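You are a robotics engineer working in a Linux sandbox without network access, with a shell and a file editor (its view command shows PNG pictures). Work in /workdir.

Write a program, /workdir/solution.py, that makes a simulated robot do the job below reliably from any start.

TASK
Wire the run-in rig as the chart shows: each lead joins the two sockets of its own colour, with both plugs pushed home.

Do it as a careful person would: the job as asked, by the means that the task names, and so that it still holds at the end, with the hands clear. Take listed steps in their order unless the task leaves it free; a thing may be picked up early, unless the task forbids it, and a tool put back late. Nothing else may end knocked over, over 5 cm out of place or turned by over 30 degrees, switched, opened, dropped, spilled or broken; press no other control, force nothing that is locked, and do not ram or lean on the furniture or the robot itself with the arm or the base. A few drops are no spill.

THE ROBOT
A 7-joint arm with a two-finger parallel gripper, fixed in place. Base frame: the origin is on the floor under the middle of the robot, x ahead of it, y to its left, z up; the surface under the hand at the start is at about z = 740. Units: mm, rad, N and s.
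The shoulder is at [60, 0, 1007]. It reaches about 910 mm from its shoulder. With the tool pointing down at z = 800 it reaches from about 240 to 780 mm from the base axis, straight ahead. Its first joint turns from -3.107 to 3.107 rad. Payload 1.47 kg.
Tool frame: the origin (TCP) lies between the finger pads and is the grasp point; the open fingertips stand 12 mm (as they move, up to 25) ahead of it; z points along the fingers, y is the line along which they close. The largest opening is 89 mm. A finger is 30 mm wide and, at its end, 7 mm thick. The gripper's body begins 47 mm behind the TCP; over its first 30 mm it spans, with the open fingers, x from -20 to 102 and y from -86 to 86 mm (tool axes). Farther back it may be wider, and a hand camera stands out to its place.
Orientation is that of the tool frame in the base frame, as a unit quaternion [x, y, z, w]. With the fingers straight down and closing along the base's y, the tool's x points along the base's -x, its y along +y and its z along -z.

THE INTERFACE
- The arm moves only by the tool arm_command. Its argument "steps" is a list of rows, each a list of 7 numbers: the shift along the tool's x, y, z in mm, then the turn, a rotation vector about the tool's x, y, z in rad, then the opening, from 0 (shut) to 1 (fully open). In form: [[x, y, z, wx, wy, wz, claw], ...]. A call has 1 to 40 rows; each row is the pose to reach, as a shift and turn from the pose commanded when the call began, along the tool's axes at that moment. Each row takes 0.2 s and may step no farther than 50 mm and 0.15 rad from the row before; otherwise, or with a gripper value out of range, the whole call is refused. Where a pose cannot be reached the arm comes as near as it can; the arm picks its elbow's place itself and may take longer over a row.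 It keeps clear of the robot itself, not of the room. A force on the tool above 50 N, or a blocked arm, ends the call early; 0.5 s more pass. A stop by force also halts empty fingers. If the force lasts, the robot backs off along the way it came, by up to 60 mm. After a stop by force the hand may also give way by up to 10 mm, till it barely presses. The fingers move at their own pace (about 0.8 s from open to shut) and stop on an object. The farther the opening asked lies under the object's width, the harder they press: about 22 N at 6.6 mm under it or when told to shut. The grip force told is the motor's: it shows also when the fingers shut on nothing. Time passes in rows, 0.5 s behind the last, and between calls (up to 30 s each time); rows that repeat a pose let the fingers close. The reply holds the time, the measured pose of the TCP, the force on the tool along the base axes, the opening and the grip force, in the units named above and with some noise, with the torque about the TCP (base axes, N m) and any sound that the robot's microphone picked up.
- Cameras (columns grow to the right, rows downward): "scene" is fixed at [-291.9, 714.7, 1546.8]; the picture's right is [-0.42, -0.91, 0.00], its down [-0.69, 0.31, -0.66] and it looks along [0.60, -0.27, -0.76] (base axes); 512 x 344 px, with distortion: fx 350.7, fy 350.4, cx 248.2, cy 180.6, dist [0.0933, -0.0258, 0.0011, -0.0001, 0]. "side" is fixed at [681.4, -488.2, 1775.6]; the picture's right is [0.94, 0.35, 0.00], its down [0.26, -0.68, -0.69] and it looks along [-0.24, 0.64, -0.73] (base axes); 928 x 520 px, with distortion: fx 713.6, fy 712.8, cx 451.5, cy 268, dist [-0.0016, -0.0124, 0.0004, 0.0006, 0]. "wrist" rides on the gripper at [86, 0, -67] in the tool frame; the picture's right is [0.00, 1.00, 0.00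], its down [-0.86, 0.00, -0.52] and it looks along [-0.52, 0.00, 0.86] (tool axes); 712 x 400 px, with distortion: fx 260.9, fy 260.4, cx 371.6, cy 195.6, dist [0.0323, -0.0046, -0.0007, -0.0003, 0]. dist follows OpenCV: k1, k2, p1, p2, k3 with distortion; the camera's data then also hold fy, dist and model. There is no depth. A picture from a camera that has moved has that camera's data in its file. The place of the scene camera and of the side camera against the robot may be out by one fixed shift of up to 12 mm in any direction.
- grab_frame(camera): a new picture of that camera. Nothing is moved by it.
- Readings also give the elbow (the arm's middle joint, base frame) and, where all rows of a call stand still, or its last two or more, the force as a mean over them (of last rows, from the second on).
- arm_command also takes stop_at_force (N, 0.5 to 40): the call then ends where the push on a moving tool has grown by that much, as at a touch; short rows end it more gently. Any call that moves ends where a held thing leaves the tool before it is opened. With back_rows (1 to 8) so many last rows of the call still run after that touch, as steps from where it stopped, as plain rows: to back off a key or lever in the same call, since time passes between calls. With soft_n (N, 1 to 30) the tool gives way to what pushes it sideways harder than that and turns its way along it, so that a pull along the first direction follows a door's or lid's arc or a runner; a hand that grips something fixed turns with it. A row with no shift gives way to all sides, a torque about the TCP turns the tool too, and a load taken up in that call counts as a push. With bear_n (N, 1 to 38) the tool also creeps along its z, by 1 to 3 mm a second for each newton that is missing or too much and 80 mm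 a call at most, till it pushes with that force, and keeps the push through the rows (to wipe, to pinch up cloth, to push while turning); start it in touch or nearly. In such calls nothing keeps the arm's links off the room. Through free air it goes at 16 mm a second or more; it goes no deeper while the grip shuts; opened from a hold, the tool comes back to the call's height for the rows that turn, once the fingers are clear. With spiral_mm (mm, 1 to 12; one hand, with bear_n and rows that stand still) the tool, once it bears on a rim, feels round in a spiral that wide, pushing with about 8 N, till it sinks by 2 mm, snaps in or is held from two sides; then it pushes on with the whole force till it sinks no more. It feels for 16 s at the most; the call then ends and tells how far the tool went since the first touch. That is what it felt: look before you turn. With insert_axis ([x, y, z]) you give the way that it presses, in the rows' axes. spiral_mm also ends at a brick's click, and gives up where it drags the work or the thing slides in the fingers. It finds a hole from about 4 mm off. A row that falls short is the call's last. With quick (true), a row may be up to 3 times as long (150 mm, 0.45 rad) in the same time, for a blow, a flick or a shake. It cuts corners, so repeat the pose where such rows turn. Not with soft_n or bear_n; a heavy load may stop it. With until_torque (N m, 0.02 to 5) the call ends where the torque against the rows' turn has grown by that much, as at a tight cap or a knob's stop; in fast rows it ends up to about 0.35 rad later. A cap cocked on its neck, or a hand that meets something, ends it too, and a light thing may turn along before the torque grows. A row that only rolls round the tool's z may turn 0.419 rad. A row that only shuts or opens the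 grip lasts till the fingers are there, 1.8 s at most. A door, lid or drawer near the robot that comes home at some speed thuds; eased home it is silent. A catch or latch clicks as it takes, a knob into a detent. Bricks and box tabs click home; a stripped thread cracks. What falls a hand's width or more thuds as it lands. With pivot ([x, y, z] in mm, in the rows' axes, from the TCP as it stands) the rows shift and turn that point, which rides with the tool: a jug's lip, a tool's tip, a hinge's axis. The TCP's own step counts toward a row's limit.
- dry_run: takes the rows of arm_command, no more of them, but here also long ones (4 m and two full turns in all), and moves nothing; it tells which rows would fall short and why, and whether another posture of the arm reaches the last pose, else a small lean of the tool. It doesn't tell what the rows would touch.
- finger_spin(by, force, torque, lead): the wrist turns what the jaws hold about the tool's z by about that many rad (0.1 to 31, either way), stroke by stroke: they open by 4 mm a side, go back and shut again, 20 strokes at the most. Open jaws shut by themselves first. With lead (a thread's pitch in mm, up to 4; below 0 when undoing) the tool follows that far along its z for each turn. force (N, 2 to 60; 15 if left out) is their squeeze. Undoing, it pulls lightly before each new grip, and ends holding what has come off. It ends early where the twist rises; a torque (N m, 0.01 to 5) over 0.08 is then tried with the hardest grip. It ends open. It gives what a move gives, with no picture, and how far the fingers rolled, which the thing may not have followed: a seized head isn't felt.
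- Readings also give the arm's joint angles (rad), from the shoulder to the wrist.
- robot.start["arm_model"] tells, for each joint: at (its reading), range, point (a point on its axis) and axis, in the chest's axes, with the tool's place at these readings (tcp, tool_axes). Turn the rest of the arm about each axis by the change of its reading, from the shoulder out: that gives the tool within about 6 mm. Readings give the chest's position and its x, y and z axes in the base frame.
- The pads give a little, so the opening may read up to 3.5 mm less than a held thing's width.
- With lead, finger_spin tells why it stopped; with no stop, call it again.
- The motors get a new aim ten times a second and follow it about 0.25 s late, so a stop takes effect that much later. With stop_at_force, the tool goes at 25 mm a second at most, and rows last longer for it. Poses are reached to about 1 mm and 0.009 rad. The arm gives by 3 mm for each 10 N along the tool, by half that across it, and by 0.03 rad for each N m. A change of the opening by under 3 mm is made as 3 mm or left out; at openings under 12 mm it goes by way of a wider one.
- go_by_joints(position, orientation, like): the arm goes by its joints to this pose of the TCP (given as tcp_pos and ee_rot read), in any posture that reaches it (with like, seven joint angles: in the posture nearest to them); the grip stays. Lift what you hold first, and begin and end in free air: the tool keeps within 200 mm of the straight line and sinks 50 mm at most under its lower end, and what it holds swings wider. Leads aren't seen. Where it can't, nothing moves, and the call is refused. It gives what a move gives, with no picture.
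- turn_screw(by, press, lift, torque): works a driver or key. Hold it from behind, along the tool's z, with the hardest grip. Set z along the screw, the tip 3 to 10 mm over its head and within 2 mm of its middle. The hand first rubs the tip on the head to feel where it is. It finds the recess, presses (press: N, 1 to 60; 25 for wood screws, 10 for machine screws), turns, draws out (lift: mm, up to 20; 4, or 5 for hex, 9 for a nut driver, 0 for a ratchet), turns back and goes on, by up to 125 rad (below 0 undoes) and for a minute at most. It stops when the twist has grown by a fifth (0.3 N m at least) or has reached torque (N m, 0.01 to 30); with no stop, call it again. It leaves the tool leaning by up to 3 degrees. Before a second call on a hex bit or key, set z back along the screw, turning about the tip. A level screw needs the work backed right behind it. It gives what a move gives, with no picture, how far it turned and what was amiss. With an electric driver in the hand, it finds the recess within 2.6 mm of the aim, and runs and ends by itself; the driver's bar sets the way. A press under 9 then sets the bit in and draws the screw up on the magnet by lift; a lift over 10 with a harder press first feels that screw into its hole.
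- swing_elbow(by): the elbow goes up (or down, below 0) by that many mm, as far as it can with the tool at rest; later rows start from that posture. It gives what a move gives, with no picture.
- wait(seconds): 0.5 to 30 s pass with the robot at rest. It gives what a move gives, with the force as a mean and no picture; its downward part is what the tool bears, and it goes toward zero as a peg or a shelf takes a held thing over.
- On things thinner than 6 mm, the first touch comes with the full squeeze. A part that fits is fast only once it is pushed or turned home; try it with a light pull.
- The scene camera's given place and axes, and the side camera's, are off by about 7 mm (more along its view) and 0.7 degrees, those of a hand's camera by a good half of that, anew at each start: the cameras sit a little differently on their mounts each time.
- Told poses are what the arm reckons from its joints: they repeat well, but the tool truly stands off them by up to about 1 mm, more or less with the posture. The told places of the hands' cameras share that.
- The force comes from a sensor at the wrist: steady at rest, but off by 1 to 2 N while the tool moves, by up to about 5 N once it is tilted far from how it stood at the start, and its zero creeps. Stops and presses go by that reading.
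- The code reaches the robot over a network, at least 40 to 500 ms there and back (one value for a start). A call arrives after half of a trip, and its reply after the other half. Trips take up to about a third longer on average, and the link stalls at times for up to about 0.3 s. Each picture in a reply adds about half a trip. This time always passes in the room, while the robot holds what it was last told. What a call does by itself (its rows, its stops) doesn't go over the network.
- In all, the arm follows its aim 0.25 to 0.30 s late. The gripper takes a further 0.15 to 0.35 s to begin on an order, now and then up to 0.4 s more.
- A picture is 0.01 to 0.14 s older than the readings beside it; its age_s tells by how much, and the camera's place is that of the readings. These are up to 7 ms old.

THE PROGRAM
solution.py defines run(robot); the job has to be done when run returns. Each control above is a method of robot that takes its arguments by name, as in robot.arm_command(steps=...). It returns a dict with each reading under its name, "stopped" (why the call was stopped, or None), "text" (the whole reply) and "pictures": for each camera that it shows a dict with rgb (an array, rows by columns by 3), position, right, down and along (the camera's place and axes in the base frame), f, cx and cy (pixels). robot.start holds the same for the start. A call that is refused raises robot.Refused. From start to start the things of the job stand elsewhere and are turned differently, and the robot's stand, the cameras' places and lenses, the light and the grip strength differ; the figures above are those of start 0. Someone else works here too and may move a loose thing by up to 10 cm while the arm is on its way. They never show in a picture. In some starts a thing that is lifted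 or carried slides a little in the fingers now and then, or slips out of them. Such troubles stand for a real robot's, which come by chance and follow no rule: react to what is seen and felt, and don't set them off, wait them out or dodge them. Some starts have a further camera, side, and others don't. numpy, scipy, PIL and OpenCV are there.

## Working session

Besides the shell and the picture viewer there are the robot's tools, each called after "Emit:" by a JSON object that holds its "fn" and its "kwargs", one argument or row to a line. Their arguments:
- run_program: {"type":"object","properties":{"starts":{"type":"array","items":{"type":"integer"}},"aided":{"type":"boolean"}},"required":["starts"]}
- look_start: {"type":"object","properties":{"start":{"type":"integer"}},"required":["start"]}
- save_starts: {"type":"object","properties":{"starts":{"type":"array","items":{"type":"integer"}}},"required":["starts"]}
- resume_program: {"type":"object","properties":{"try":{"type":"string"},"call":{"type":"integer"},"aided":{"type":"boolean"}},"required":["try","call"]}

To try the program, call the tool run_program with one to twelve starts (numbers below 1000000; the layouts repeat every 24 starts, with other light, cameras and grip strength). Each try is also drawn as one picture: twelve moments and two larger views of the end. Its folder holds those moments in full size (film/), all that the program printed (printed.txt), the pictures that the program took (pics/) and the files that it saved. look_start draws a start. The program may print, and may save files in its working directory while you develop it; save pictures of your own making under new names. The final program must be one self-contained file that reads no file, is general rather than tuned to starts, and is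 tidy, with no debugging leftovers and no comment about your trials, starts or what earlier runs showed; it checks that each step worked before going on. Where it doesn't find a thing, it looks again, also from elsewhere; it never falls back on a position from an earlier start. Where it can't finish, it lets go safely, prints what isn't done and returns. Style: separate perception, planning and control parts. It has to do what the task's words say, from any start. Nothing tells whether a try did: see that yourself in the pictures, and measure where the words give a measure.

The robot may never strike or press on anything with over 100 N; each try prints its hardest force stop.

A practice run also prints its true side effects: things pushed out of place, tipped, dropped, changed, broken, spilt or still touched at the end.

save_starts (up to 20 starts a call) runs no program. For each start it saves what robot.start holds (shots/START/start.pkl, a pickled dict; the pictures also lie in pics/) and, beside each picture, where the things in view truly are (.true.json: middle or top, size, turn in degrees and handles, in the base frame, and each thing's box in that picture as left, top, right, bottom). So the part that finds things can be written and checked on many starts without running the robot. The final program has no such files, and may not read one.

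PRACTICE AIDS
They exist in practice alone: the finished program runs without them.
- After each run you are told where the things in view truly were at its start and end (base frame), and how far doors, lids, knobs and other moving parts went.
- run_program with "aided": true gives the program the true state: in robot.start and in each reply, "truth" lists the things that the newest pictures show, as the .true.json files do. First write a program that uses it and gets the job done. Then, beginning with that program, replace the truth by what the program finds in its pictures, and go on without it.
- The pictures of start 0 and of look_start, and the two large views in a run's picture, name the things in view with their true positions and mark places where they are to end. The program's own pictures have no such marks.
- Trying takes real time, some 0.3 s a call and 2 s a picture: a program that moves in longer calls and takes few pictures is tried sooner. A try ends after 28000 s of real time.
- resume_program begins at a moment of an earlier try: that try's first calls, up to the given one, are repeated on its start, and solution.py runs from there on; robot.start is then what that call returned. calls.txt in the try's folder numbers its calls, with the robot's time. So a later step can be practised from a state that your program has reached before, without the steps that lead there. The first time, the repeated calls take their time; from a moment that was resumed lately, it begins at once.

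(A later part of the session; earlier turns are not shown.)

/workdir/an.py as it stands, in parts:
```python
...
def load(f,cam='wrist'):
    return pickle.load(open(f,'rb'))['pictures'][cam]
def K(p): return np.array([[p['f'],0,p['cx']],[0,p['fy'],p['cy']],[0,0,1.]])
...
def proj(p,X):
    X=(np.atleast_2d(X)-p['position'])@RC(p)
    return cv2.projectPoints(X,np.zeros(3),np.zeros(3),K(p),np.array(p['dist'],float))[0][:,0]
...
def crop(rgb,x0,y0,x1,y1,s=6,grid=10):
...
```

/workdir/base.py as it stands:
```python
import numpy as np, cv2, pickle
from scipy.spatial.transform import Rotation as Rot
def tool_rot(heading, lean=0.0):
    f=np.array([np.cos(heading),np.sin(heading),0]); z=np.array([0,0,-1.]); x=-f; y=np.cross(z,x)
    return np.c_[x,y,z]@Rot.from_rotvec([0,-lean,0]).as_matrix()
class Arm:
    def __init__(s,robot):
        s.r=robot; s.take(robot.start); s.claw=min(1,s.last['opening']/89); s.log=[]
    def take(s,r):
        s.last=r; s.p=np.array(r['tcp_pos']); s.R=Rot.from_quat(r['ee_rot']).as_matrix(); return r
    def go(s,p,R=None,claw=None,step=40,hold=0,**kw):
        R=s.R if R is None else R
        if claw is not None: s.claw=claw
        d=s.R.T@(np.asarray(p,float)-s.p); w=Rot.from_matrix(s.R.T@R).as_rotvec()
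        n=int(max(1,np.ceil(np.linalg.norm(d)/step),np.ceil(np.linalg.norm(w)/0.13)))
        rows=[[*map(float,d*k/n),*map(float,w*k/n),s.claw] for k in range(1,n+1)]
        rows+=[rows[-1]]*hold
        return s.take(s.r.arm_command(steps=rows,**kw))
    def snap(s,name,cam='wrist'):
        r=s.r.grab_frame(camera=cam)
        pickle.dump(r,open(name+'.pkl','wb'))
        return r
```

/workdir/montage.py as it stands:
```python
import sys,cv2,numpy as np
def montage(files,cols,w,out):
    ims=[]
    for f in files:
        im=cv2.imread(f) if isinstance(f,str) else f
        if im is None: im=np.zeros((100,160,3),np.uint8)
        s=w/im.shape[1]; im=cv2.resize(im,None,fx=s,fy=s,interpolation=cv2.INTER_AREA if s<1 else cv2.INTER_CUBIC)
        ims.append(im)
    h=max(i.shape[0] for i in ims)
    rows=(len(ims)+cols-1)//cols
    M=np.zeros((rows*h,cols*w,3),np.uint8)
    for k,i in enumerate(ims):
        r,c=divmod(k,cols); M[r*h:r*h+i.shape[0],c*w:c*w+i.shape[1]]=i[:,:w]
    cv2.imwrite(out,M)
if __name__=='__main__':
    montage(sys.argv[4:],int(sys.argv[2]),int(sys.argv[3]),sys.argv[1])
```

```bash
cd /workdir; python3 - <<'E'
from an import *
from montage import montage
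S=dict(dW=[490.57,400.29,773.29],dR=[339.25,547.33,778.17],sB=[283.42,604.95,776.86],sR=[256.98,634.79,775.16],dU=[436.33,452.26,775.74])
ims=[]
for i in (3,10,6,7):
    p=pickle.load(open(f'runs/004_start0/v{i:02d}.pkl','rb'))['pic']
    for k,X in S.items():
        u,v=proj(p,X)[0].astype(int); u=np.clip(u,25,685); v=np.clip(v,25,370)
        ims.append(crop(p['rgb'],u-24,v-24,u+24,v+24,8,0))
montage(ims,5,384,'tmp/m.png')
E
```

```text
(no output)
```

View /workdir/tmp/m.png

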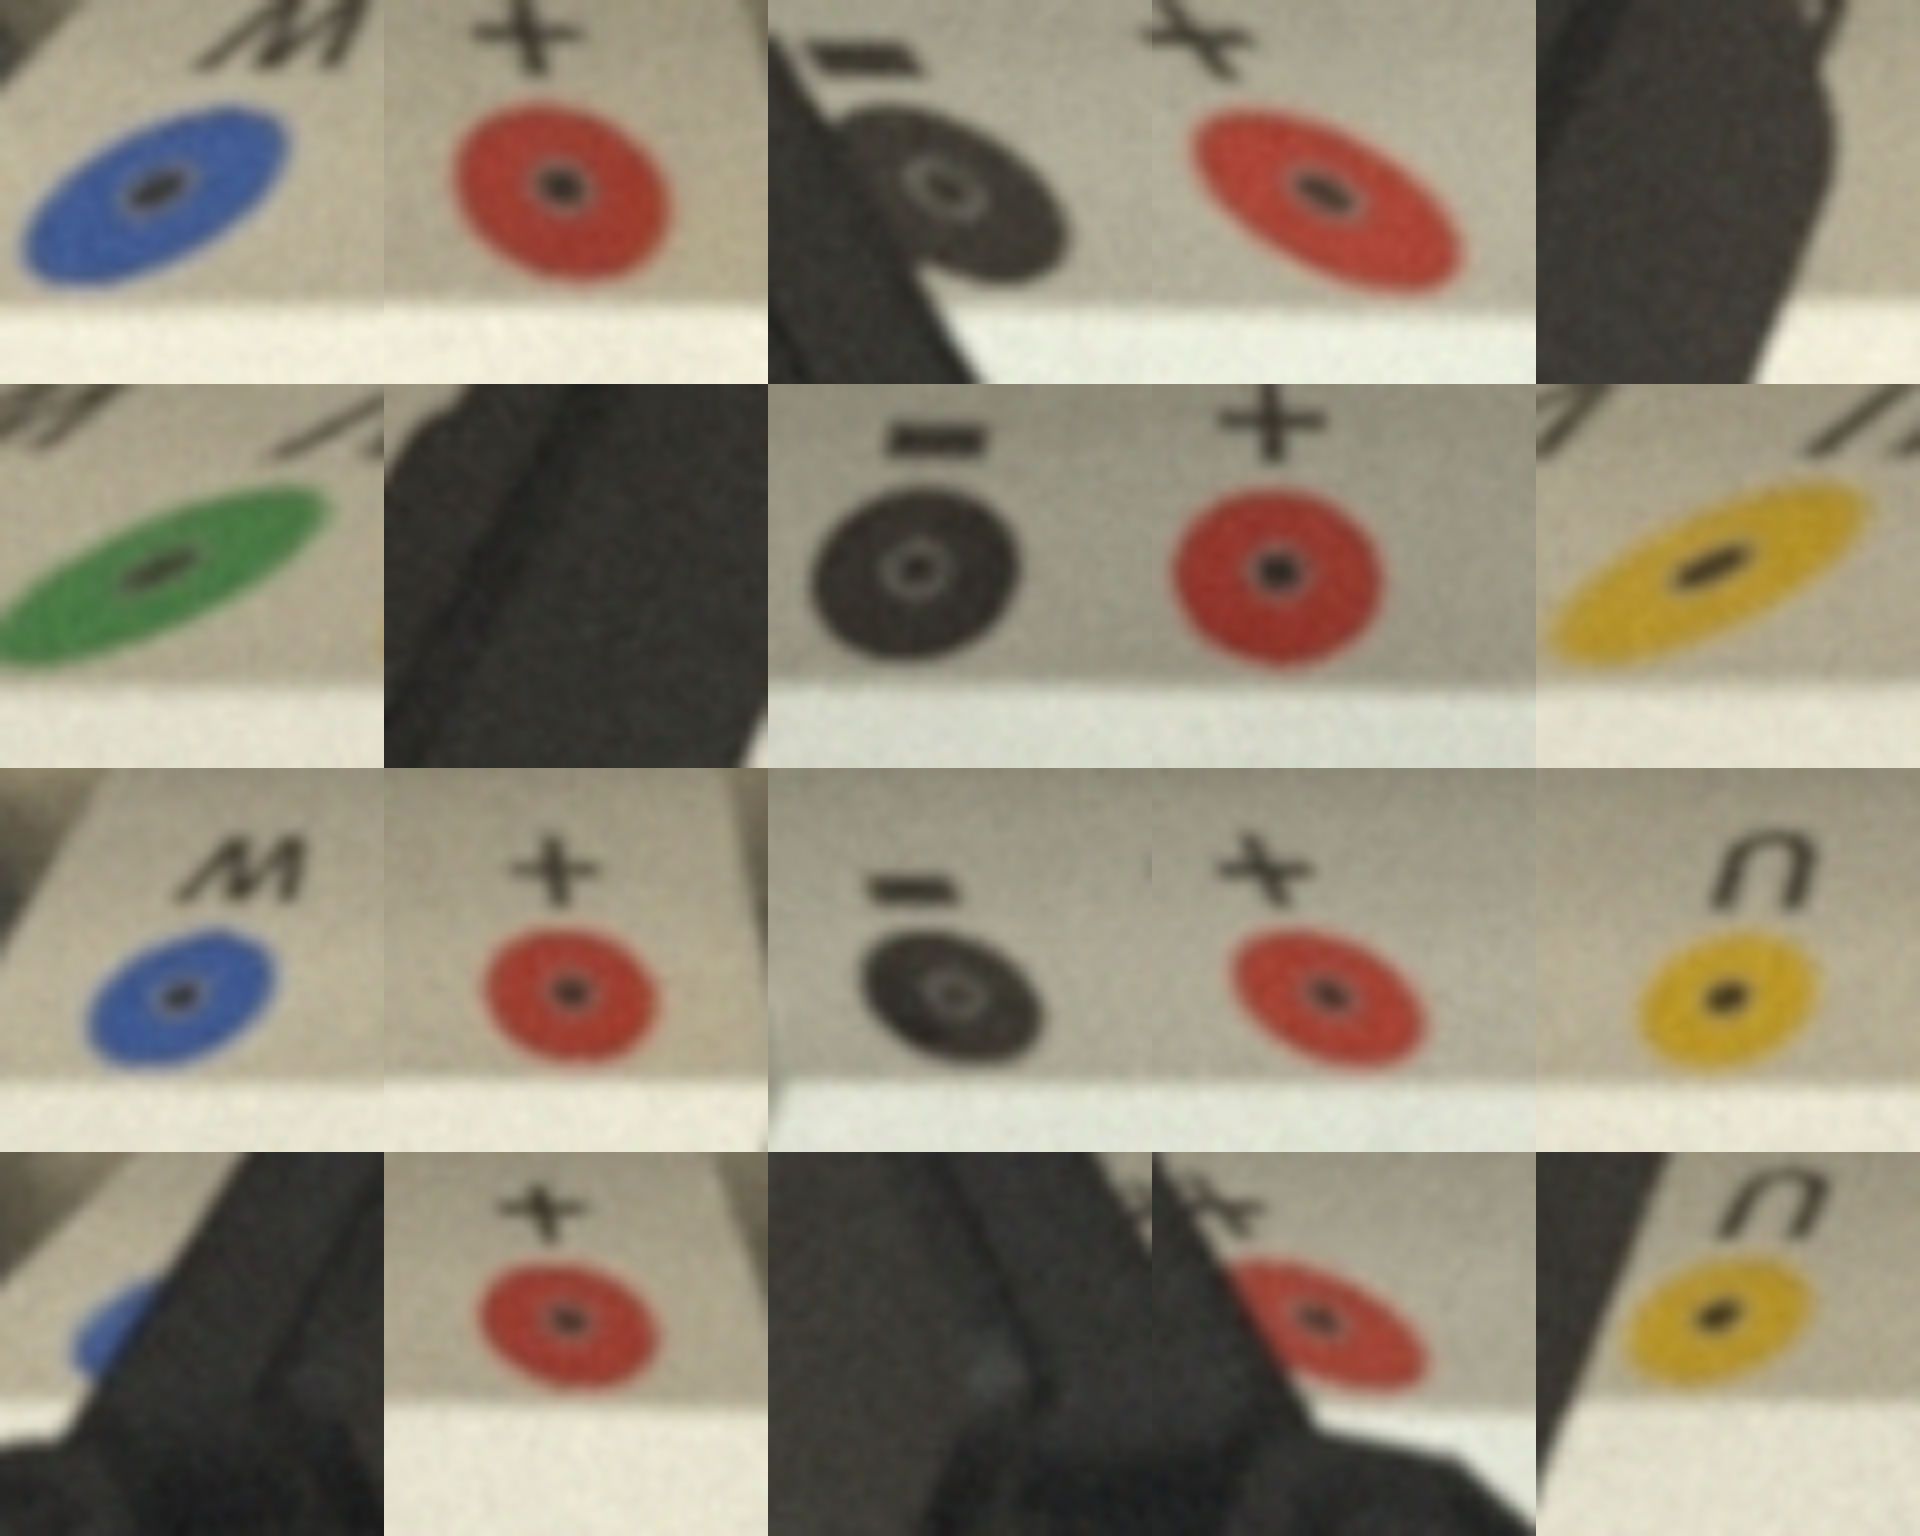

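```bash
mkdir -p /workdir/parts; cd /workdir; cat > parts/p0_head.py <<'E'
import numpy as np
import cv2
from scipy import ndimage
from scipy.optimize import least_squares
from scipy.spatial.transform import Rotation

UP = np.array([0.0, 0.0, 1.0])
COLOURS = ("red", "black", "yellow", "green", "blue")
BENCH_Z = 740.0
SOCKET_HEIGHT = 45.0
DISC_RADIUS = 11.0


def unit(v):
    return np.asarray(v, float) / np.linalg.norm(v)


def turn(rotvec):
    return Rotation.from_rotvec(rotvec).as_matrix()


def level(heading):
    return np.array([np.cos(heading), np.sin(heading), 0.0])


def heading_of(v):
    return float(np.arctan2(v[1], v[0]))


def wrap(angle):
    return (angle + np.pi) % (2 * np.pi) - np.pi


class View:
    """A picture with its camera model; mount is a correction (turn, shift) in camera axes."""

    def __init__(self, picture, mount=None):
        self.rgb = np.asarray(picture["rgb"], np.float32)
        self.height, self.width = self.rgb.shape[:2]
        self.focal = np.array([picture["f"], picture.get("fy", picture["f"])], float)
        self.centre = np.array([picture["cx"], picture["cy"]], float)
        self.dist = np.array(picture.get("dist", np.zeros(5)), float)
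        axes = np.array([picture["right"], picture["down"], picture["along"]], float).T
        self.told_axes = Rotation.from_matrix(axes).as_matrix()
        self.told_origin = np.array(picture["position"], float)
        self.set_mount(np.zeros(6) if mount is None else mount)

    def set_mount(self, mount):
        self.axes = self.told_axes @ turn(mount[:3])
        self.origin = self.told_origin + self.told_axes @ mount[3:]

    def depth(self, points):
        return (np.asarray(points) - self.origin) @ self.axes[:, 2]

    def project(self, points):
        local = (np.asarray(points) - self.origin) @ self.axes
        z = np.maximum(local[..., 2], 1e-3)
        x, y = local[..., 0] / z, local[..., 1] / z
        k1, k2, p1, p2, k3 = self.dist
        r2 = np.minimum(x * x + y * y, 4.0)
        gain = 1 + r2 * (k1 + r2 * (k2 + r2 * k3))
        xy = np.clip(x * y, -4, 4)
        u = x * gain + 2 * p1 * xy + p2 * (r2 + 2 * np.minimum(x * x, 4))
        v = y * gain + p1 * (r2 + 2 * np.minimum(y * y, 4)) + 2 * p2 * xy
        return np.stack([u, v], -1) * self.focal + self.centre

    def rays(self, pixels):
        pixels = np.asarray(pixels, float)
        matrix = np.array([[self.focal[0], 0, self.centre[0]], [0, self.focal[1], self.centre[1]], [0, 0, 1]])
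        flat = cv2.undistortPoints(pixels.reshape(-1, 1, 2), matrix, self.dist)[:, 0]
        rays = np.c_[flat, np.ones(len(flat))] @ self.axes.T
        return (rays / np.linalg.norm(rays, axis=1, keepdims=True)).reshape(pixels.shape[:-1] + (3,))

    def on_plane(self, pixels, point, normal=UP):
        rays = self.rays(pixels)
        return self.origin + rays * ((np.asarray(point) - self.origin) @ normal / (rays @ normal))[..., None]

    def inside(self, pixels, margin=0.0):
        u, v = pixels[..., 0], pixels[..., 1]
        return (u >= margin) & (v >= margin) & (u <= self.width - 1 - margin) & (v <= self.height - 1 - margin)

    def sample(self, points, image=None):
        pixels = self.project(points)
        return read(self.rgb if image is None else image, pixels)


def read(image, pixels):
    """Bilinear values of an image at an array of pixel positions."""
    u = np.clip(pixels[..., 0], 0, image.shape[1] - 1.001)
    v = np.clip(pixels[..., 1], 0, image.shape[0] - 1.001)
    i, j = v.astype(int), u.astype(int)
    a, b = v - i, u - j
    if image.ndim == 3:
        a, b = a[..., None], b[..., None]
    return (image[i, j] * (1 - b) + image[i, j + 1] * b) * (1 - a) + (image[i + 1, j] * (1 - b) + image[i + 1, j + 1] * b) * a
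E
cat > t_sock.py <<'E'
import pickle,sys
exec(open('parts/p0_head.py').read())
np.set_printoptions(precision=2,suppress=True,linewidth=170)
def masks(rgb):
    r,g,b=[rgb[...,i]+8 for i in range(3)]
    a=np.log(r/g); c=np.log(g/b)
    return dict(red=(a>0.45),yellow=(c>0.65)&(a<0.35)&(a>0),green=(a<-0.3)&(c>0.15),blue=(c<-0.2),black=(g<85)&(abs(a)<.2)&(abs(c)<.3))
def blobs(v):
    out=[]
    for k,m in masks(cv2.GaussianBlur(v.rgb,(0,0),.6)).items():
        m=ndimage.binary_fill_holes(m)
        n,lab,st,ce=cv2.connectedComponentsWithStats(m.astype(np.uint8))
        for i in range(1,n):
            if 40<st[i,4]<900:
                ys,xs=np.nonzero(lab==i); C=np.cov(xs,ys); fill=len(xs)/(4*np.pi*np.sqrt(np.linalg.det(C)))
                if fill>.95: out.append((k,v.on_plane(ce[i],[0,0,780.]),st[i,4]))
    return out
def disc(v,c,n):
    u=np.cross(UP,n)
    ang=np.linspace(0,2*np.pi,48,endpoint=False); D=np.cos(ang)[:,None]*u+np.sin(ang)[:,None]*UP
    for it in range(3):
        rr=np.arange(6,16.1,.25) if it<2 else np.arange(8,14.1,.25)
        P=v.sample(c+D[:,None]*rr[None,:,None])
        ins=np.median(P[:,:4].reshape(-1,3),0); out=np.median(P[:,-4:].reshape(-1,3),0)
        s=(P-ins)@(out-ins)/np.sum((out-ins)**2)
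        e=rr[0]+.25*np.sum(np.clip(1-s,0,1),1)-.125
        A=np.c_[np.cos(ang),np.sin(ang),np.ones(48)]
        x=least_squares(lambda x:A@x-e,[0,0,11],loss='cauchy',f_scale=.3).x
        c=c+x[0]*u+x[1]*UP
    ok=np.mean(abs(A@x-e)<.6)
    g=np.arange(-5,5.01,.5); G=np.stack(np.meshgrid(g,g),-1).reshape(-1,2); G=G[np.hypot(*G.T)<5.1]; G3=G[:,:1]*u+G[:,1:]*UP
    def f(x):
        q=c+x[0]*u+x[1]*UP
        return (v.sample(q+G3)-v.sample(q-G3)).ravel()
    h=least_squares(f,[0,0],diff_step=None,x_scale=1,max_nfev=20).x
    return c,x[2],ok,c+h[0]*u+h[1]*UP
for s in (0,4,7):
    import glob
    d=glob.glob(f'runs/004_start{s}')[0]
    V=[View(pickle.load(open(f'{d}/v{i:02d}.pkl','rb'))['pic']) for i in range(14)]
    B=blobs(V[0]); f=level(np.radians(45)); l=np.cross(UP,f)
    dd=np.array([b[1]@f for b in B]); best=max(dd,key=lambda x:np.sum(abs(dd-x)<25))
    B=sorted([b for b in B if abs(b[1]@f-best)<25],key=lambda b:-b[1]@l)
    print(s,[(b[0],b[2]) for b in B])
    X=np.array([b[1] for b in B]); n=-unit(np.cross(X[0]-X[-1],UP)); mount=np.zeros(6)
    for rnd,use in enumerate([[0,1,2],[0,1,2,3,10,11],range(14),range(14)]):
      obs=[]
      for i in use:
        V[i].set_mount(mount)
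        for k in range(len(X)):
            if not V[i].inside(V[i].project(X[k]),20): continue
            c,r,ok,h=disc(V[i],X[k],n)
            if ok>.9 and abs(r-11)<1: obs.append((i,k,V[i].project(c),V[i].project(h),r))
      for which in ((2,3) if rnd==3 else (2,)):
        def res(x):
            out=[]
            for i in use: V[i].set_mount(x[:6])
            P=x[6:].reshape(-1,3)
            return np.concatenate([V[o[0]].project(P[o[1]])-o[which] for o in obs]+[x[:3]/.007*.3,x[3:6]/4*.3,(x[6:]-X.ravel())*.003])
        sol=least_squares(res,np.r_[mount,X.ravel()],loss='soft_l1',f_scale=.5,x_scale=np.r_[[.004]*3,[1]*(3+X.size)])
        mount=sol.x[:6]; X=sol.x[6:].reshape(-1,3); n=-unit(np.cross(X[0]-X[-1],UP)); n[2]=0
        e=sol.fun[:2*len(obs)].reshape(-1,2)
        print(rnd,len(obs),'rms',np.sqrt(np.mean(e**2)).round(2),np.degrees(mount[:3]),mount[3:],'r',np.median([o[4] for o in obs]))
        if rnd==3:
            l=np.cross(n,UP); print('head',np.degrees(heading_of(-n)),X[4]); print(np.c_[(X-X[4])@l,(X-X[4])@n,X[:,2]].T)
    print([ (i,np.mean([e[j] for j,o in enumerate(obs) if o[0]==i],0).round(2).tolist()) for i in range(14)])
    pickle.dump((mount,X),open(f'tmp/cal{s}.pkl','wb'))
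E
python3 t_sock.py
```

```text
0 [('red', np.int32(51)), ('red', np.int32(52)), ('blue', np.int32(45)), ('blue', np.int32(51))]
0 10 rms 0.08 [ 0.18 -0.6  -0.13] [0.05 0.04 0.1 ] r 10.499360594304264
1 18 rms 0.19 [ 0.25 -0.65 -0.11] [ 0.41 -0.46  0.35] r 10.511329650917158
2 38 rms 0.18 [ 0.2  -0.63 -0.15] [  3.25   0.54 -10.48] r 10.494995233778502
3 38 rms 0.18 [ 0.2  -0.63 -0.15] [  3.28   0.51 -10.5 ] r 10.50662437149246Traceback (most recent call last):
  File "/workdir/t_sock.py", line 65, in <module>
    l=np.cross(n,UP); print('head',np.degrees(heading_of(-n)),X[4]); print(np.c_[(X-X[4])@l,(X-X[4])@n,X[:,2]].T)
                                                              ~^^^
IndexError: index 4 is out of bounds for axis 0 with size 4
```

```bash
cd /workdir; sed -i 's/if 40<st\[i,4\]<900/if 15<st[i,4]<900/; s/fill>.95/fill>.9/' t_sock.py; python3 t_sock.py
```

```text
0 [('red', np.int32(51)), ('red', np.int32(52)), ('yellow', np.int32(39)), ('green', np.int32(38)), ('blue', np.int32(45)), ('yellow', np.int32(38)), ('blue', np.int32(51))]
0 15 rms 0.07 [ 0.16 -0.59 -0.14] [0.05 0.05 0.12] r 10.524636280882506
1 25 rms 0.16 [ 0.23 -0.66 -0.12] [ 0.39 -0.58  0.51] r 10.533258801467085
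2 62 rms 0.17 [ 0.23 -0.62 -0.16] [  3.23   0.65 -10.62] r 10.515360311624478
3 62 rms 0.17 [ 0.22 -0.63 -0.15] [  3.25   0.62 -10.64] r 10.541976496108557
head 45.081895213734384 [483.14 393.9  786.48]
[[ 323.73  208.92   74.16   37.05    0.    -84.08 -158.1 ]
 [  -0.09   -0.      0.03   -0.07    0.      0.02   -0.09]
 [ 786.56  786.54  786.49  786.47  786.48  786.42  786.35]]
3 62 rms 0.18 [ 0.33 -0.62 -0.14] [  3.29   1.18 -10.81] r 10.541976496108557
head 45.016291593569356 [482.82 393.67 786.62]
[[ 323.93  208.95   74.04   37.04    0.    -84.04 -157.63]
 [   0.1     0.26    0.05   -0.06    0.     -0.01    0.1 ]
 [ 786.68  786.77  786.63  786.57  786.62  786.49  786.73]]
[(0, [0.13, -0.19]), (1, [-0.17, -0.02]), (2, [-0.07, 0.06]), (3, [0.26, 0.37]), (4, [-0.08, 0.18]), (5, [-0.1, 0.1]), (6, [-0.08, -0.01]), (7, [0.02, 0.03]), (8, [0.1, -0.17]), (9, [0.03, -0.32]), (10, [0.06, -0.21]), (11, [-0.19, -0.06]), (12, [0.12, 0.06]), (13, [0.04, 0.15])]
4 [('red', np.int32(40)), ('black', np.int32(48)), ('red', np.int32(51)), ('black', np.int32(50)), ('yellow', np.int32(43)), ('green', np.int32(42)), ('blue', np.int32(64)), ('yellow', np.int32(30)), ('green', np.int32(46)), ('blue', np.int32(80))]
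0 15 rms 0.06 [-0.1  -0.08  0.29] [-0.    0.01  0.  ] r 10.601249456319932
1 29 rms 0.13 [-0.09 -0.    0.32] [ 0.38 -0.22 -0.52] r 10.56255769490578
2 90 rms 0.18 [ 0.04 -0.04  0.36] [ 4.65  2.96 -4.85] r 10.570982505999552
3 91 rms 0.18 [ 0.04 -0.04  0.36] [ 4.66  2.93 -4.84] r 10.57055132621107
head 45.201203129610384 [572.5  304.06 785.87]
[[ 249.39  212.59  134.81   97.8     0.    -37.09  -74.22 -158.05 -195.11 -232.74]
 [  -0.12   -0.22   -0.32   -0.03    0.      0.14    0.11    0.35    0.44   -0.12]
 [ 786.45  786.33  785.74  786.2   785.87  785.94  785.88  785.9   785.79  785.14]]
3 91 rms 0.18 [ 0.07 -0.03  0.35] [ 4.52  3.12 -5.  ] r 10.57055132621107
head 45.127592836998296 [572.2  303.61 786.33]
[[ 249.89  212.81  134.83   97.91    0.    -37.05  -74.09 -157.97 -195.01 -232.15]
 [  -0.18   -0.05    0.03   -0.17    0.     -0.04   -0.11    0.08    0.09   -0.18]
 [ 786.35  786.53  786.52  786.24  786.33  786.2   786.08  786.19  786.09  785.96]]
[(0, [0.11, -0.02]), (1, [0.33, 0.16]), (2, [0.02, -0.09]), (3, [-0.1, -0.14]), (4, [0.08, 0.13]), (5, [-0.09, 0.33]), (6, [-0.01, -0.11]), (7, [0.05, -0.25]), (8, [0.02, 0.09]), (9, [0.1, 0.06]), (10, [-0.18, -0.18]), (11, [-0.03, -0.11]), (12, [-0.05, 0.06]), (13, [0.03, 0.02])]
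7 [('red', np.int32(55)), ('black', np.int32(52)), ('red', np.int32(57)), ('black', np.int32(59)), ('yellow', np.int32(45)), ('green', np.int32(52)), ('blue', np.int32(66)), ('yellow', np.int32(39)), ('green', np.int32(50)), ('blue', np.int32(76))]
0 22 rms 0.04 [0.12 0.29 0.3 ] [-0.05  0.07  0.03] r 10.773561317415004
1 37 rms 0.1 [0.17 0.27 0.29] [-0.35  0.04  0.02] r 10.651754620449527
2 101 rms 0.2 [0.1  0.27 0.25] [ 0.42 -2.74 -4.36] r 10.63746083274603
3 101 rms 0.2 [0.1  0.27 0.25] [ 0.43 -2.74 -4.37] r 10.622648852599516
head 45.079774084246196 [572.16 304.66 786.2 ]
[[ 249.91  212.89  135.05   98.01    0.    -37.05  -74.07 -157.97 -195.12 -232.5 ]
 [  -0.18   -0.13   -0.15   -0.12    0.     -0.14   -0.13    0.11   -0.06   -0.18]
 [ 786.4   786.41  786.28  786.31  786.2   785.98  786.04  786.    785.7   785.55]]
3 101 rms 0.19 [0.1  0.26 0.25] [ 0.44 -2.8  -4.33] r 10.622648852599516
head 45.08925771050615 [571.8  304.45 786.14]
[[ 249.89  212.89  135.04   98.02    0.    -37.03  -74.09 -158.04 -195.08 -232.61]
 [  -0.17   -0.11   -0.11   -0.06    0.     -0.05   -0.      0.22    0.25   -0.17]
 [ 786.47  786.47  786.33  786.34  786.14  786.02  786.05  786.03  785.94  785.6 ]]
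[(0, [0.06, -0.12]), (1, [0.03, -0.29]), (2, [-0.19, -0.06]), (3, [-0.02, -0.03]), (4, [-0.05, -0.2]), (5, [0.16, 0.22]), (6, [-0.22, -0.04]), (7, [0.1, 0.03]), (8, [-0.05, 0.06]), (9, [-0.02, 0.34]), (10, [-0.09, -0.07]), (11, [-0.08, 0.1]), (12, [0.25, 0.12]), (13, [0.07, -0.26])]/workdir/t_sock.py:15: RuntimeWarning: divide by zero encountered in scalar divide
  ys,xs=np.nonzero(lab==i); C=np.cov(xs,ys); fill=len(xs)/(4*np.pi*np.sqrt(np.linalg.det(C)))
```

```bash
cd /workdir; python3 - <<'E'
import pickle
exec(open('parts/p0_head.py').read())
np.set_printoptions(precision=2,suppress=True,linewidth=170)
mount,X=pickle.load(open('tmp/cal0.pkl','rb'))
V=[View(pickle.load(open(f'runs/002_start0/a{i}.pkl','rb'))['pictures']['wrist'],mount) for i in range(6)]
c=np.array([435,307,746.5]); f=level(np.radians(37)); l=np.cross(UP,f)
v=V[4]
for n,uv,z in [('tip',(370,291),746.5),('front top',(370,274.5),753),('fl',(357.7,274),753),('fr',(382.3,274),753),('rear top',(370,227),753),('rl',(355.5,228),753),('rr',(384.3,228),753),('rear bot',(370,213),740),('boot end',(370,202.5),749.7),('boot l',(363.3,200),746.5),('boot r',(376,200),746.5),('cord l',(365.3,190),746),('cord r',(374.3,190),746),('pin l',(367,283),746.5),('pin r',(373.3,283),746.5)]:
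    P=v.on_plane(np.array(uv,float),[0,0,z]); print(n,np.array([(P-c)@f,(P-c)@l]))
# side-on plug: rectify onto the vertical plane through the axis
ims=[]
for v,c,h in [(V[4],np.array([365,400,746.5]),37),(V[2],np.array([223,447,747]),5),(V[4],np.array([435,307,746.5]),37)]:
    f=level(np.radians(h)); l=np.cross(UP,f)
    a,b=np.meshgrid(np.arange(-45,45,.1),np.arange(-20,20,.1))
    im=v.sample(c+a[...,None]*f+b[...,None]*l)[...,::-1].astype(np.uint8).copy()
    for x in range(-40,45,10): cv2.line(im,((x+45)*10,0),((x+45)*10,30),(0,0,255)); cv2.putText(im,str(x),((x+45)*10,45),0,.5,(0,0,255))
    ims.append(im)
from an import crop
from montage import montage
p=pickle.load(open('runs/002_start0/a5s.pkl','rb'))['pictures']['side']['rgb']
ims.append(crop(p,390,130,540,280,6,0)[:800:2,::1][:, :900] if 0 else crop(p,380,110,560,330,4,0))
montage(ims[:3],1,900,'tmp/m.png'); a=cv2.imread('tmp/m.png'); b=ims[3]; b=np.pad(b,((0,a.shape[0]-b.shape[0]),(0,0),(0,0))); cv2.imwrite('tmp/m.png',np.hstack([a,b]))
E
```

```text
tip [31.82  0.77]
front top [11.5   0.97]
fl [11.19 -5.29]
fr [11.07  7.23]
rear top [-18.82   1.11]
rl [-18.21  -5.46]
rr [-18.29   7.58]
rear bot [-17.58   0.9 ]
boot end [-29.84   1.11]
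boot l [-29.15  -1.98]
boot r [-29.18   3.78]
cord l [-34.09  -1.02]
cord r [-34.11   2.99]
pin l [25.27 -0.87]
pin r [25.23  2.64]
```

View /workdir/tmp/m.png

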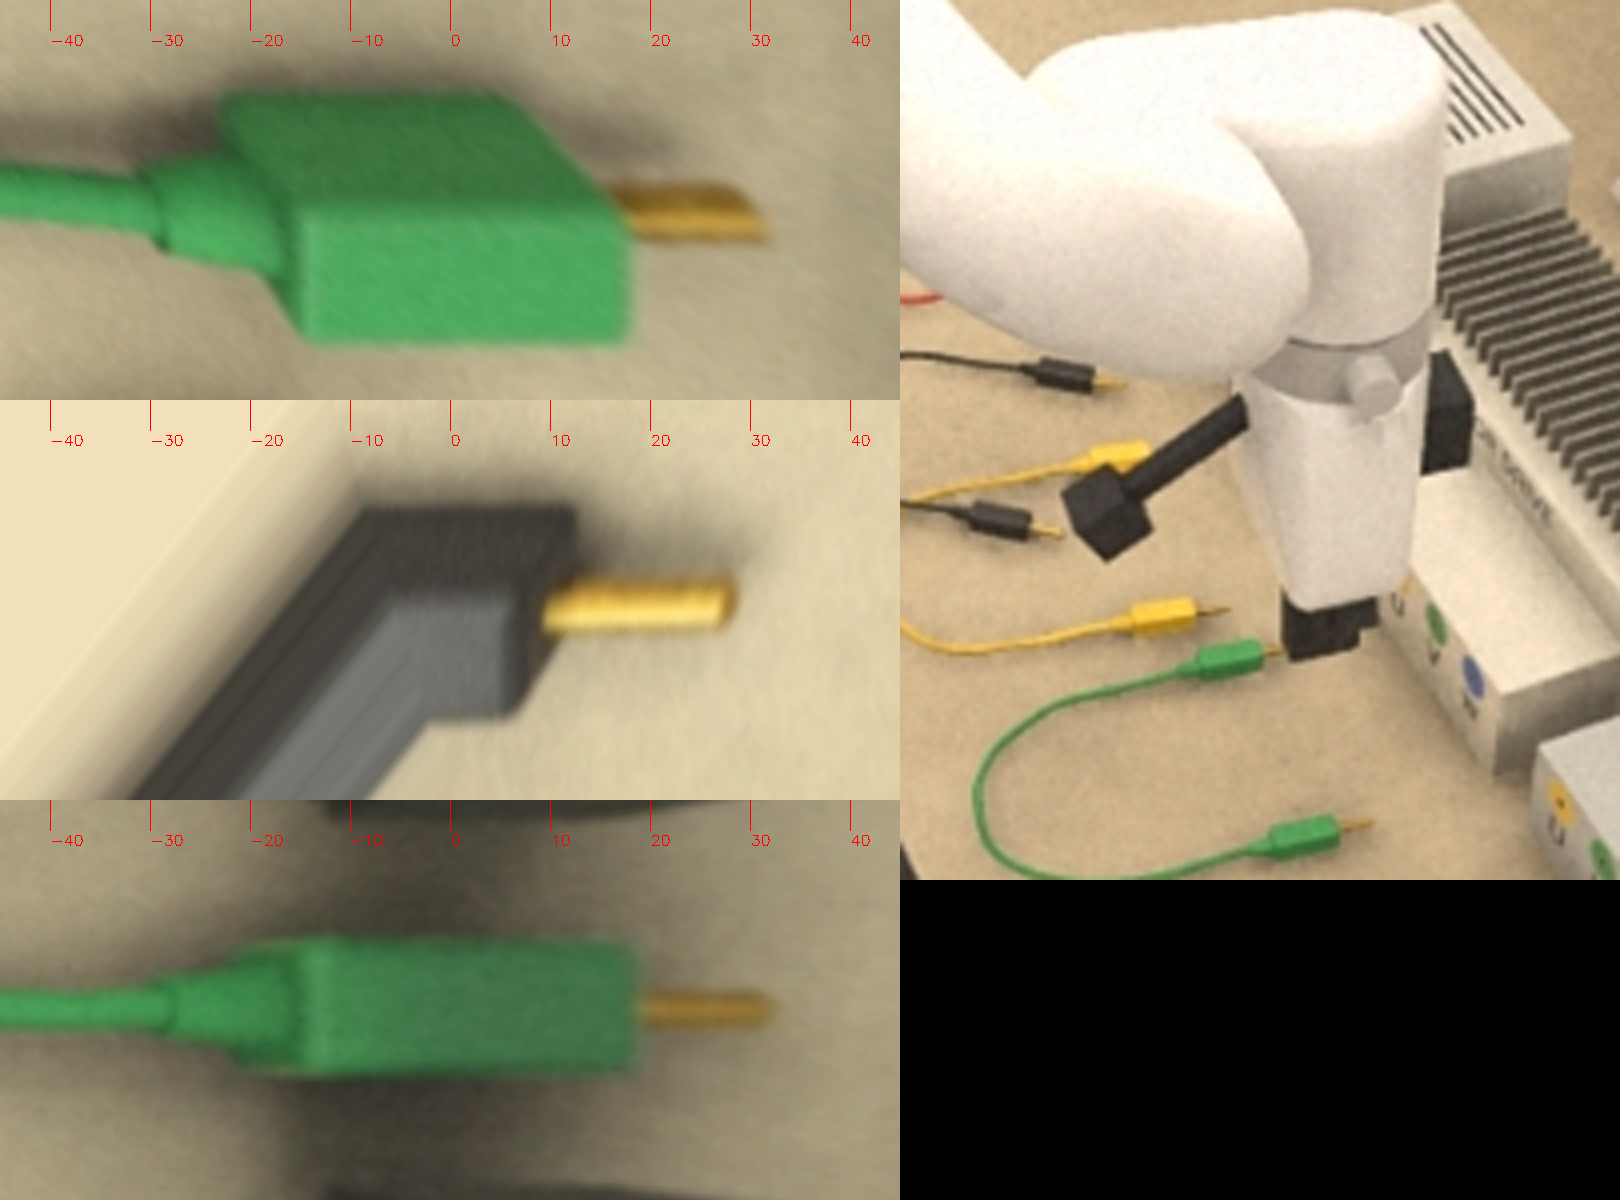

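```bash
cd /workdir; cat base.py > solution.py; cat >> solution.py <<'E'
def brief(a,tag):
    r=a.last; f=-a.R[:,0]
    print(tag,'t',r['t'],r['tcp_pos'],'head %.1f'%np.degrees(np.arctan2(f[1],f[0])),'tilt %.1f'%np.degrees(np.arccos(-a.R[2,2])),'F',r['contact_force'],r.get('mean force'),'M',r['moment'],'op',r['opening'],r['grasp_force'],r['stopped'], r.get('sound'))
def truth(robot,a,name):
    g=a.snap(name)
    for t in g['truth']:
        if t['name']=='green plug': print('   ',t)
def run(robot):
    a=Arm(robot); up=np.array([0,0,1.])
    h=np.radians(30); R=tool_rot(h)
    a.go([480,220,800],R,claw=0.5)
    for c in (0.5,0.3,0.15):
        a.go([480,220,772],R,claw=c,hold=3)
        a.go([480,220,750],R,step=1,stop_at_force=3); brief(a,'touch %.2f'%c)
    h=np.radians(37); R=tool_rot(h); f=-R[:,0]
    c=np.array([435,307,0.])-8*f
    a.go([480,220,800],R,claw=0.3)
    a.go(c+800*up,R); a.go(c+775*up,R); a.go(c+766.5*up,R,hold=1); brief(a,'at'); truth(robot,a,'g0')
    a.go(a.p,R,claw=0,hold=5); brief(a,'shut'); z0=a.p[2]; truth(robot,a,'g1')
    a.go(c+810*up,R); brief(a,'lift'); truth(robot,a,'g2')
    h=np.radians(45.05); R=tool_rot(h); f=-R[:,0]; l=np.cross(up,f)
    S=np.array([482.82,393.67,786.6])+37*l
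    P=S+up*(z0-746.5)-f*38
    a.go(P-f*20,R); a.go(P-f*15,R,hold=1); brief(a,'pre'); truth(robot,a,'g3')
    a.go(P-f*5,R,hold=1); a.go(P-f*4,R,hold=1); brief(a,'pre'); truth(robot,a,'g4')
    for k in range(14):
        r=a.take(robot.arm_command(steps=[[-1,0,0,0,0,0,0],[-2,0,0,0,0,0,0],[-2,0,0,0,0,0,0],[-2,0,0,0,0,0,0]])); brief(a,'in %.1f %.1f %.1f'%((a.p-P)@f,(a.p-P)@l,(a.p-P)[2]))
        if 'sound' in r['text'] or 'click' in r['text']: print(r['text'])
        if np.linalg.norm(r['contact_force'])>25: break
    truth(robot,a,'g5')
    a.take(robot.arm_command(steps=[[0,0,0,0,0,0,0.27]]*4)); a.claw=.27; brief(a,'open'); truth(robot,a,'g6')
    a.go(a.p+up*60); truth(robot,a,'g7'); a.snap('g8','side')
E
```

```text
(no output)
```

Emit:
{"fn": "run_program", "kwargs": {
  "starts": [0],
  "aided": true
}}

```text
start 0: the program ran to its end; ended at 49 s after 42 calls; force stops 0; side effects: none; picture: runs/005_start0/film.png
truly, at the start (base frame, mm): red lead middle [74.0, 641.0, 743.0]; red plug middle [58.0, 751.0, 746.0], turned -23.0 degrees; red plug middle [165.0, 706.0, 746.0], turned -23.0 degrees; black lead middle [121.0, 495.0, 743.0]; black plug middle [211.0, 562.0, 746.0], turned -84.0 degrees; black plug middle [223.0, 447.0, 747.0], turned -85.0 degrees; yellow lead middle [212.0, 413.0, 743.0]; yellow plug middle [262.0, 513.0, 746.0], turned -58.0 degrees; yellow plug middle [324.0, 415.0, 746.0], turned -58.0 degrees; green lead middle [324.0, 295.0, 743.0]; green plug middle [365.0, 400.0, 746.0], turned -53.0 degrees; green plug middle [435.0, 307.0, 746.0], turned -53.0 degrees; blue lead middle [553.0, 83.0, 743.0]; blue plug middle [585.0, 190.0, 746.0], turned -48.0 degrees; blue plug middle [663.0, 104.0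, 746.0], turned -48.0 degrees
truly, at the end (base frame, mm): red lead middle [74.0, 641.0, 743.0]; red plug middle [58.0, 751.0, 746.0], turned -23.0 degrees; red plug middle [165.0, 706.0, 746.0], turned -23.0 degrees; black lead middle [121.0, 495.0, 743.0]; black plug middle [211.0, 562.0, 746.0], turned -84.0 degrees; black plug middle [223.0, 447.0, 747.0], turned -85.0 degrees; yellow lead middle [212.0, 413.0, 743.0]; yellow plug middle [262.0, 513.0, 746.0], turned -58.0 degrees; yellow plug middle [324.0, 415.0, 746.0], turned -58.0 degrees; green lead middle [349.0, 335.0, 758.0]; green plug middle [364.0, 401.0, 746.0], turned -58.0 degrees; green plug middle [449.0, 411.0, 786.0], turned -45.0 degrees; blue lead middle [553.0, 83.0, 743.0]; blue plug middle [585.0, 190.0, 746.0], turned -48.0 degrees; blue plug middle [663.0, 104.0, 746.0], turned -48.0 degrees; wiring chart middle [656.0, 742.0, 873.0], turned -45.0 degrees
6.7] head 45.0 tilt 0.1 F [-0.7, -4.1, -1.0] [-0.7, -4.1, -1.03] M [-0.09, 0.01, -0.08] op 13.2 21.7 None None
in 5.9 -0.6 -0.4 t 33.8 [434.4, 396.7, 806.7] head 45.0 tilt 0.1 F [-1.8, -5.8, -0.4] [-1.84, -5.79, -0.46] M [-0.08, 0.0, -0.09] op 13.2 21.9 None None
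in 9.3 -0.6 -0.5 t 35.2 [436.8, 399.1, 806.6] head 45.0 tilt 0.1 F [0.5, -3.6, -2.2] [0.43, -3.68, -2.15] M [-0.07, 0.0, -0.09] op 13.2 22.0 None None
in 10.9 -0.6 -0.6 t 36.6 [437.9, 400.2, 806.5] head 45.1 tilt 0.1 F [-0.1, -3.6, -1.4] [-0.1, -3.61, -1.54] M [-0.04, 0.02, -0.07] op 13.2 22.0 None None
in 11.9 -0.7 -0.5 t 37.9 [438.7, 400.9, 806.6] head 45.0 tilt 0.1 F [-2.1, -6.0, 0.0] [-1.99, -6.02, -0.11] M [-0.03, -0.01, -0.08] op 13.2 22.0 None None
in 12.6 -0.6 -0.4 t 39.3 [439.1, 401.4, 806.7] head 45.0 tilt 0.3 F [-3.6, -7.9, 0.9] [-3.61, -7.95, 0.85] M [-0.07, 0.01, -0.09] op 13.2 22.3 None None
in 13.5 -0.5 -0.2 t 40.7 [439.7, 402.1, 806.9] head 45.0 tilt 0.3 F [-6.0, -10.1, 1.9] [-6.03, -9.96, 1.88] M [-0.07, 0.03, -0.08] op 13.2 22.2 None None
in 17.4 -0.6 -0.4 t 42.1 [442.5, 404.8, 806.7] head 45.0 tilt 0.1 F [-3.2, -7.0, 0.4] [-3.62, -7.52, 1.14] M [-0.08, -0.01, -0.07] op 13.2 22.0 None None
in 18.1 -0.6 -0.4 t 43.5 [443.0, 405.3, 806.7] head 45.0 tilt 0.3 F [-5.5, -10.7, 2.0] [-5.44, -10.65, 2.04] M [-0.09, -0.02, -0.08] op 13.2 22.3 None None
in 18.2 -0.6 -0.2 t 44.8 [443.1, 405.4, 806.9] head 45.0 tilt 0.4 F [-8.7, -13.7, 3.8] [-8.79, -13.65, 3.75] M [-0.08, -0.01, -0.09] op 13.2 21.8 None None
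    {'name': 'green plug', 'centre': [364.0, 401.0, 746.0], 'size': [13.0, 13.0, 60.0], 'yaw': -58.0, 'tilt': 90, 'foot_top_z': [740.0, 753.0]}
    {'name': 'green plug', 'centre': [449.0, 411.0, 786.0], 'size': [13.0, 13.0, 60.0], 'yaw': -45.0, 'tilt': 90, 'foot_top_z': [779.0, 793.0]}
open t 47.6 [443.1, 405.4, 806.9] head 45.0 tilt 0.4 F [-0.2, -0.1, -0.2] [-0.23, -0.47, -0.36] M [0.02, -0.03, 0.0] op 24.0 0.1 None None
    {'name': 'green plug', 'centre': [364.0, 401.0, 746.0], 'size': [13.0, 13.0, 60.0], 'yaw': -58.0, 'tilt': 90, 'foot_top_z': [740.0, 753.0]}
    {'name': 'green plug', 'centre': [449.0, 411.0, 786.0], 'size': [13.0, 13.0, 60.0], 'yaw': -45.0, 'tilt': 90, 'foot_top_z': [779.0, 793.0]}
    {'name': 'green plug', 'centre': [364.0, 401.0, 746.0], 'size': [13.0, 13.0, 60.0], 'yaw': -58.0, 'tilt': 90, 'foot_top_z': [740.0, 753.0]}
    {'name': 'green plug', 'centre': [449.0, 411.0, 786.0], 'size': [13.0, 13.0, 60.0], 'yaw': -45.0, 'tilt': 90, 'foot_top_z': [779.0, 793.0]}
```

```bash
cd /workdir; grep -v "'name'" runs/005_start0/printed.txt | head -22 | cut -c1-220; grep "'name'" runs/005_start0/printed.txt | cut -c1-120 | sed -n '2~2p'; python3 - <<'E'
from an import *
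from montage import montage
ims=[crop(load(f'runs/005_start0/g{i}.pkl')['rgb'],290,170,450,370,3,20) for i in range(8)]
montage(ims,4,480,'tmp/m.png')
E
```

```text
touch 0.50 t 6.6 [480.4, 219.8, 763.8] head 30.0 tilt 0.3 F [-0.3, -0.3, 0.3] None M [0.05, -0.02, 0.01] op 44.0 0.2 stopped in row 10: the force on the tool changed by as much as was asked; the commanded pose now lies o
touch 0.30 t 10.4 [479.2, 220.2, 765.3] head 30.0 tilt 0.2 F [0.0, -0.1, 0.2] None M [0.02, -0.04, 0.01] op 26.0 0.0 stopped in row 9: the force on the tool changed by as much as was asked; the commanded pose now lies on
touch 0.15 t 14.1 [480.4, 219.2, 765.7] head 30.0 tilt 0.3 F [0.0, -0.2, 0.3] None M [0.03, 0.02, 0.0] op 13.2 0.1 stopped in row 9: the force on the tool changed by as much as was asked; the commanded pose now lies on t
at t 18.3 [429.2, 301.4, 767.1] head 37.0 tilt 0.1 F [-0.1, -0.1, 0.0] None M [0.02, -0.01, 0.0] op 26.0 0.1 None None
shut t 20.2 [429.3, 301.3, 767.0] head 37.0 tilt 0.1 F [-0.1, -0.1, 0.0] [-0.11, -0.14, -0.05] M [0.02, -0.01, 0.0] op 12.8 22.6 None None
lift t 21.3 [427.7, 301.9, 808.8] head 37.0 tilt 0.0 F [0.1, -0.3, -0.4] None M [0.05, 0.01, 0.01] op 12.8 21.8 None None
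pre t 23.4 [418.5, 382.4, 807.8] head 45.2 tilt 0.3 F [-0.2, -0.2, -0.4] None M [0.03, -0.03, 0.01] op 12.8 21.6 None None
pre t 25.4 [427.2, 390.3, 806.8] head 45.3 tilt 0.4 F [-0.1, -0.2, -0.3] None M [0.02, -0.02, 0.01] op 12.8 21.9 None None
in -2.4 0.3 -0.1 t 26.9 [427.9, 391.4, 807.0] head 45.3 tilt 0.4 F [-0.3, -0.3, -0.3] [-0.23, -0.28, -0.3] M [0.04, -0.05, 0.01] op 12.8 22.3 None None
in -0.1 0.3 -0.6 t 28.3 [429.5, 393.0, 806.5] head 45.3 tilt 0.4 F [-0.1, -0.2, -0.3] [-0.16, -0.14, -0.29] M [0.02, -0.02, 0.0] op 12.8 21.7 None None
in 1.3 -0.0 -0.4 t 29.6 [430.7, 393.8, 806.7] head 45.2 tilt 0.2 F [-0.7, -2.7, -1.2] [-0.82, -2.36, -0.38] M [-0.03, 0.0, -0.04] op 12.8 22.4 None None
in 3.7 -0.3 -0.3 t 31.0 [432.6, 395.3, 806.8] head 45.0 tilt 0.1 F [1.0, -3.8, -1.0] [1.16, -3.35, -1.8] M [0.03, -0.07, -0.1] op 12.8 22.0 None None
in 4.2 -0.4 -0.4 t 32.4 [433.0, 395.6, 806.7] head 45.0 tilt 0.1 F [-0.7, -4.1, -1.0] [-0.7, -4.1, -1.03] M [-0.09, 0.01, -0.08] op 13.2 21.7 None None
in 5.9 -0.6 -0.4 t 33.8 [434.4, 396.7, 806.7] head 45.0 tilt 0.1 F [-1.8, -5.8, -0.4] [-1.84, -5.79, -0.46] M [-0.08, 0.0, -0.09] op 13.2 21.9 None None
in 9.3 -0.6 -0.5 t 35.2 [436.8, 399.1, 806.6] head 45.0 tilt 0.1 F [0.5, -3.6, -2.2] [0.43, -3.68, -2.15] M [-0.07, 0.0, -0.09] op 13.2 22.0 None None
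in 10.9 -0.6 -0.6 t 36.6 [437.9, 400.2, 806.5] head 45.1 tilt 0.1 F [-0.1, -3.6, -1.4] [-0.1, -3.61, -1.54] M [-0.04, 0.02, -0.07] op 13.2 22.0 None None
in 11.9 -0.7 -0.5 t 37.9 [438.7, 400.9, 806.6] head 45.0 tilt 0.1 F [-2.1, -6.0, 0.0] [-1.99, -6.02, -0.11] M [-0.03, -0.01, -0.08] op 13.2 22.0 None None
in 12.6 -0.6 -0.4 t 39.3 [439.1, 401.4, 806.7] head 45.0 tilt 0.3 F [-3.6, -7.9, 0.9] [-3.61, -7.95, 0.85] M [-0.07, 0.01, -0.09] op 13.2 22.3 None None
in 13.5 -0.5 -0.2 t 40.7 [439.7, 402.1, 806.9] head 45.0 tilt 0.3 F [-6.0, -10.1, 1.9] [-6.03, -9.96, 1.88] M [-0.07, 0.03, -0.08] op 13.2 22.2 None None
in 17.4 -0.6 -0.4 t 42.1 [442.5, 404.8, 806.7] head 45.0 tilt 0.1 F [-3.2, -7.0, 0.4] [-3.62, -7.52, 1.14] M [-0.08, -0.01, -0.07] op 13.2 22.0 None None
in 18.1 -0.6 -0.4 t 43.5 [443.0, 405.3, 806.7] head 45.0 tilt 0.3 F [-5.5, -10.7, 2.0] [-5.44, -10.65, 2.04] M [-0.09, -0.02, -0.08] op 13.2 22.3 None None
in 18.2 -0.6 -0.2 t 44.8 [443.1, 405.4, 806.9] head 45.0 tilt 0.4 F [-8.7, -13.7, 3.8] [-8.79, -13.65, 3.75] M [-0.08, -0.01, -0.09] op 13.2 21.8 None None
    {'name': 'green plug', 'centre': [435.0, 307.0, 746.0], 'size': [13.0, 13.0, 60.0], 'yaw': -53.0, 'tilt': 90, 'foot_
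    {'name': 'green plug', 'centre': [436.0, 306.0, 747.0], 'size': [13.0, 13.0, 60.0], 'yaw': -53.0, 'tilt': 90, 'foot_
    {'name': 'green plug', 'centre': [435.0, 307.0, 789.0], 'size': [13.0, 13.0, 60.0], 'yaw': -53.0, 'tilt': 90, 'foot_
    {'name': 'green plug', 'centre': [424.0, 388.0, 787.0], 'size': [13.0, 13.0, 60.0], 'yaw': -45.0, 'tilt': 90, 'foot_
    {'name': 'green plug', 'centre': [433.0, 396.0, 786.0], 'size': [13.0, 13.0, 60.0], 'yaw': -45.0, 'tilt': 90, 'foot_
    {'name': 'green plug', 'centre': [449.0, 411.0, 786.0], 'size': [13.0, 13.0, 60.0], 'yaw': -45.0, 'tilt': 90, 'foot_
    {'name': 'green plug', 'centre': [449.0, 411.0, 786.0], 'size': [13.0, 13.0, 60.0], 'yaw': -45.0, 'tilt': 90, 'foot_
    {'name': 'green plug', 'centre': [449.0, 411.0, 786.0], 'size': [13.0, 13.0, 60.0], 'yaw': -45.0, 'tilt': 90, 'foot_
```

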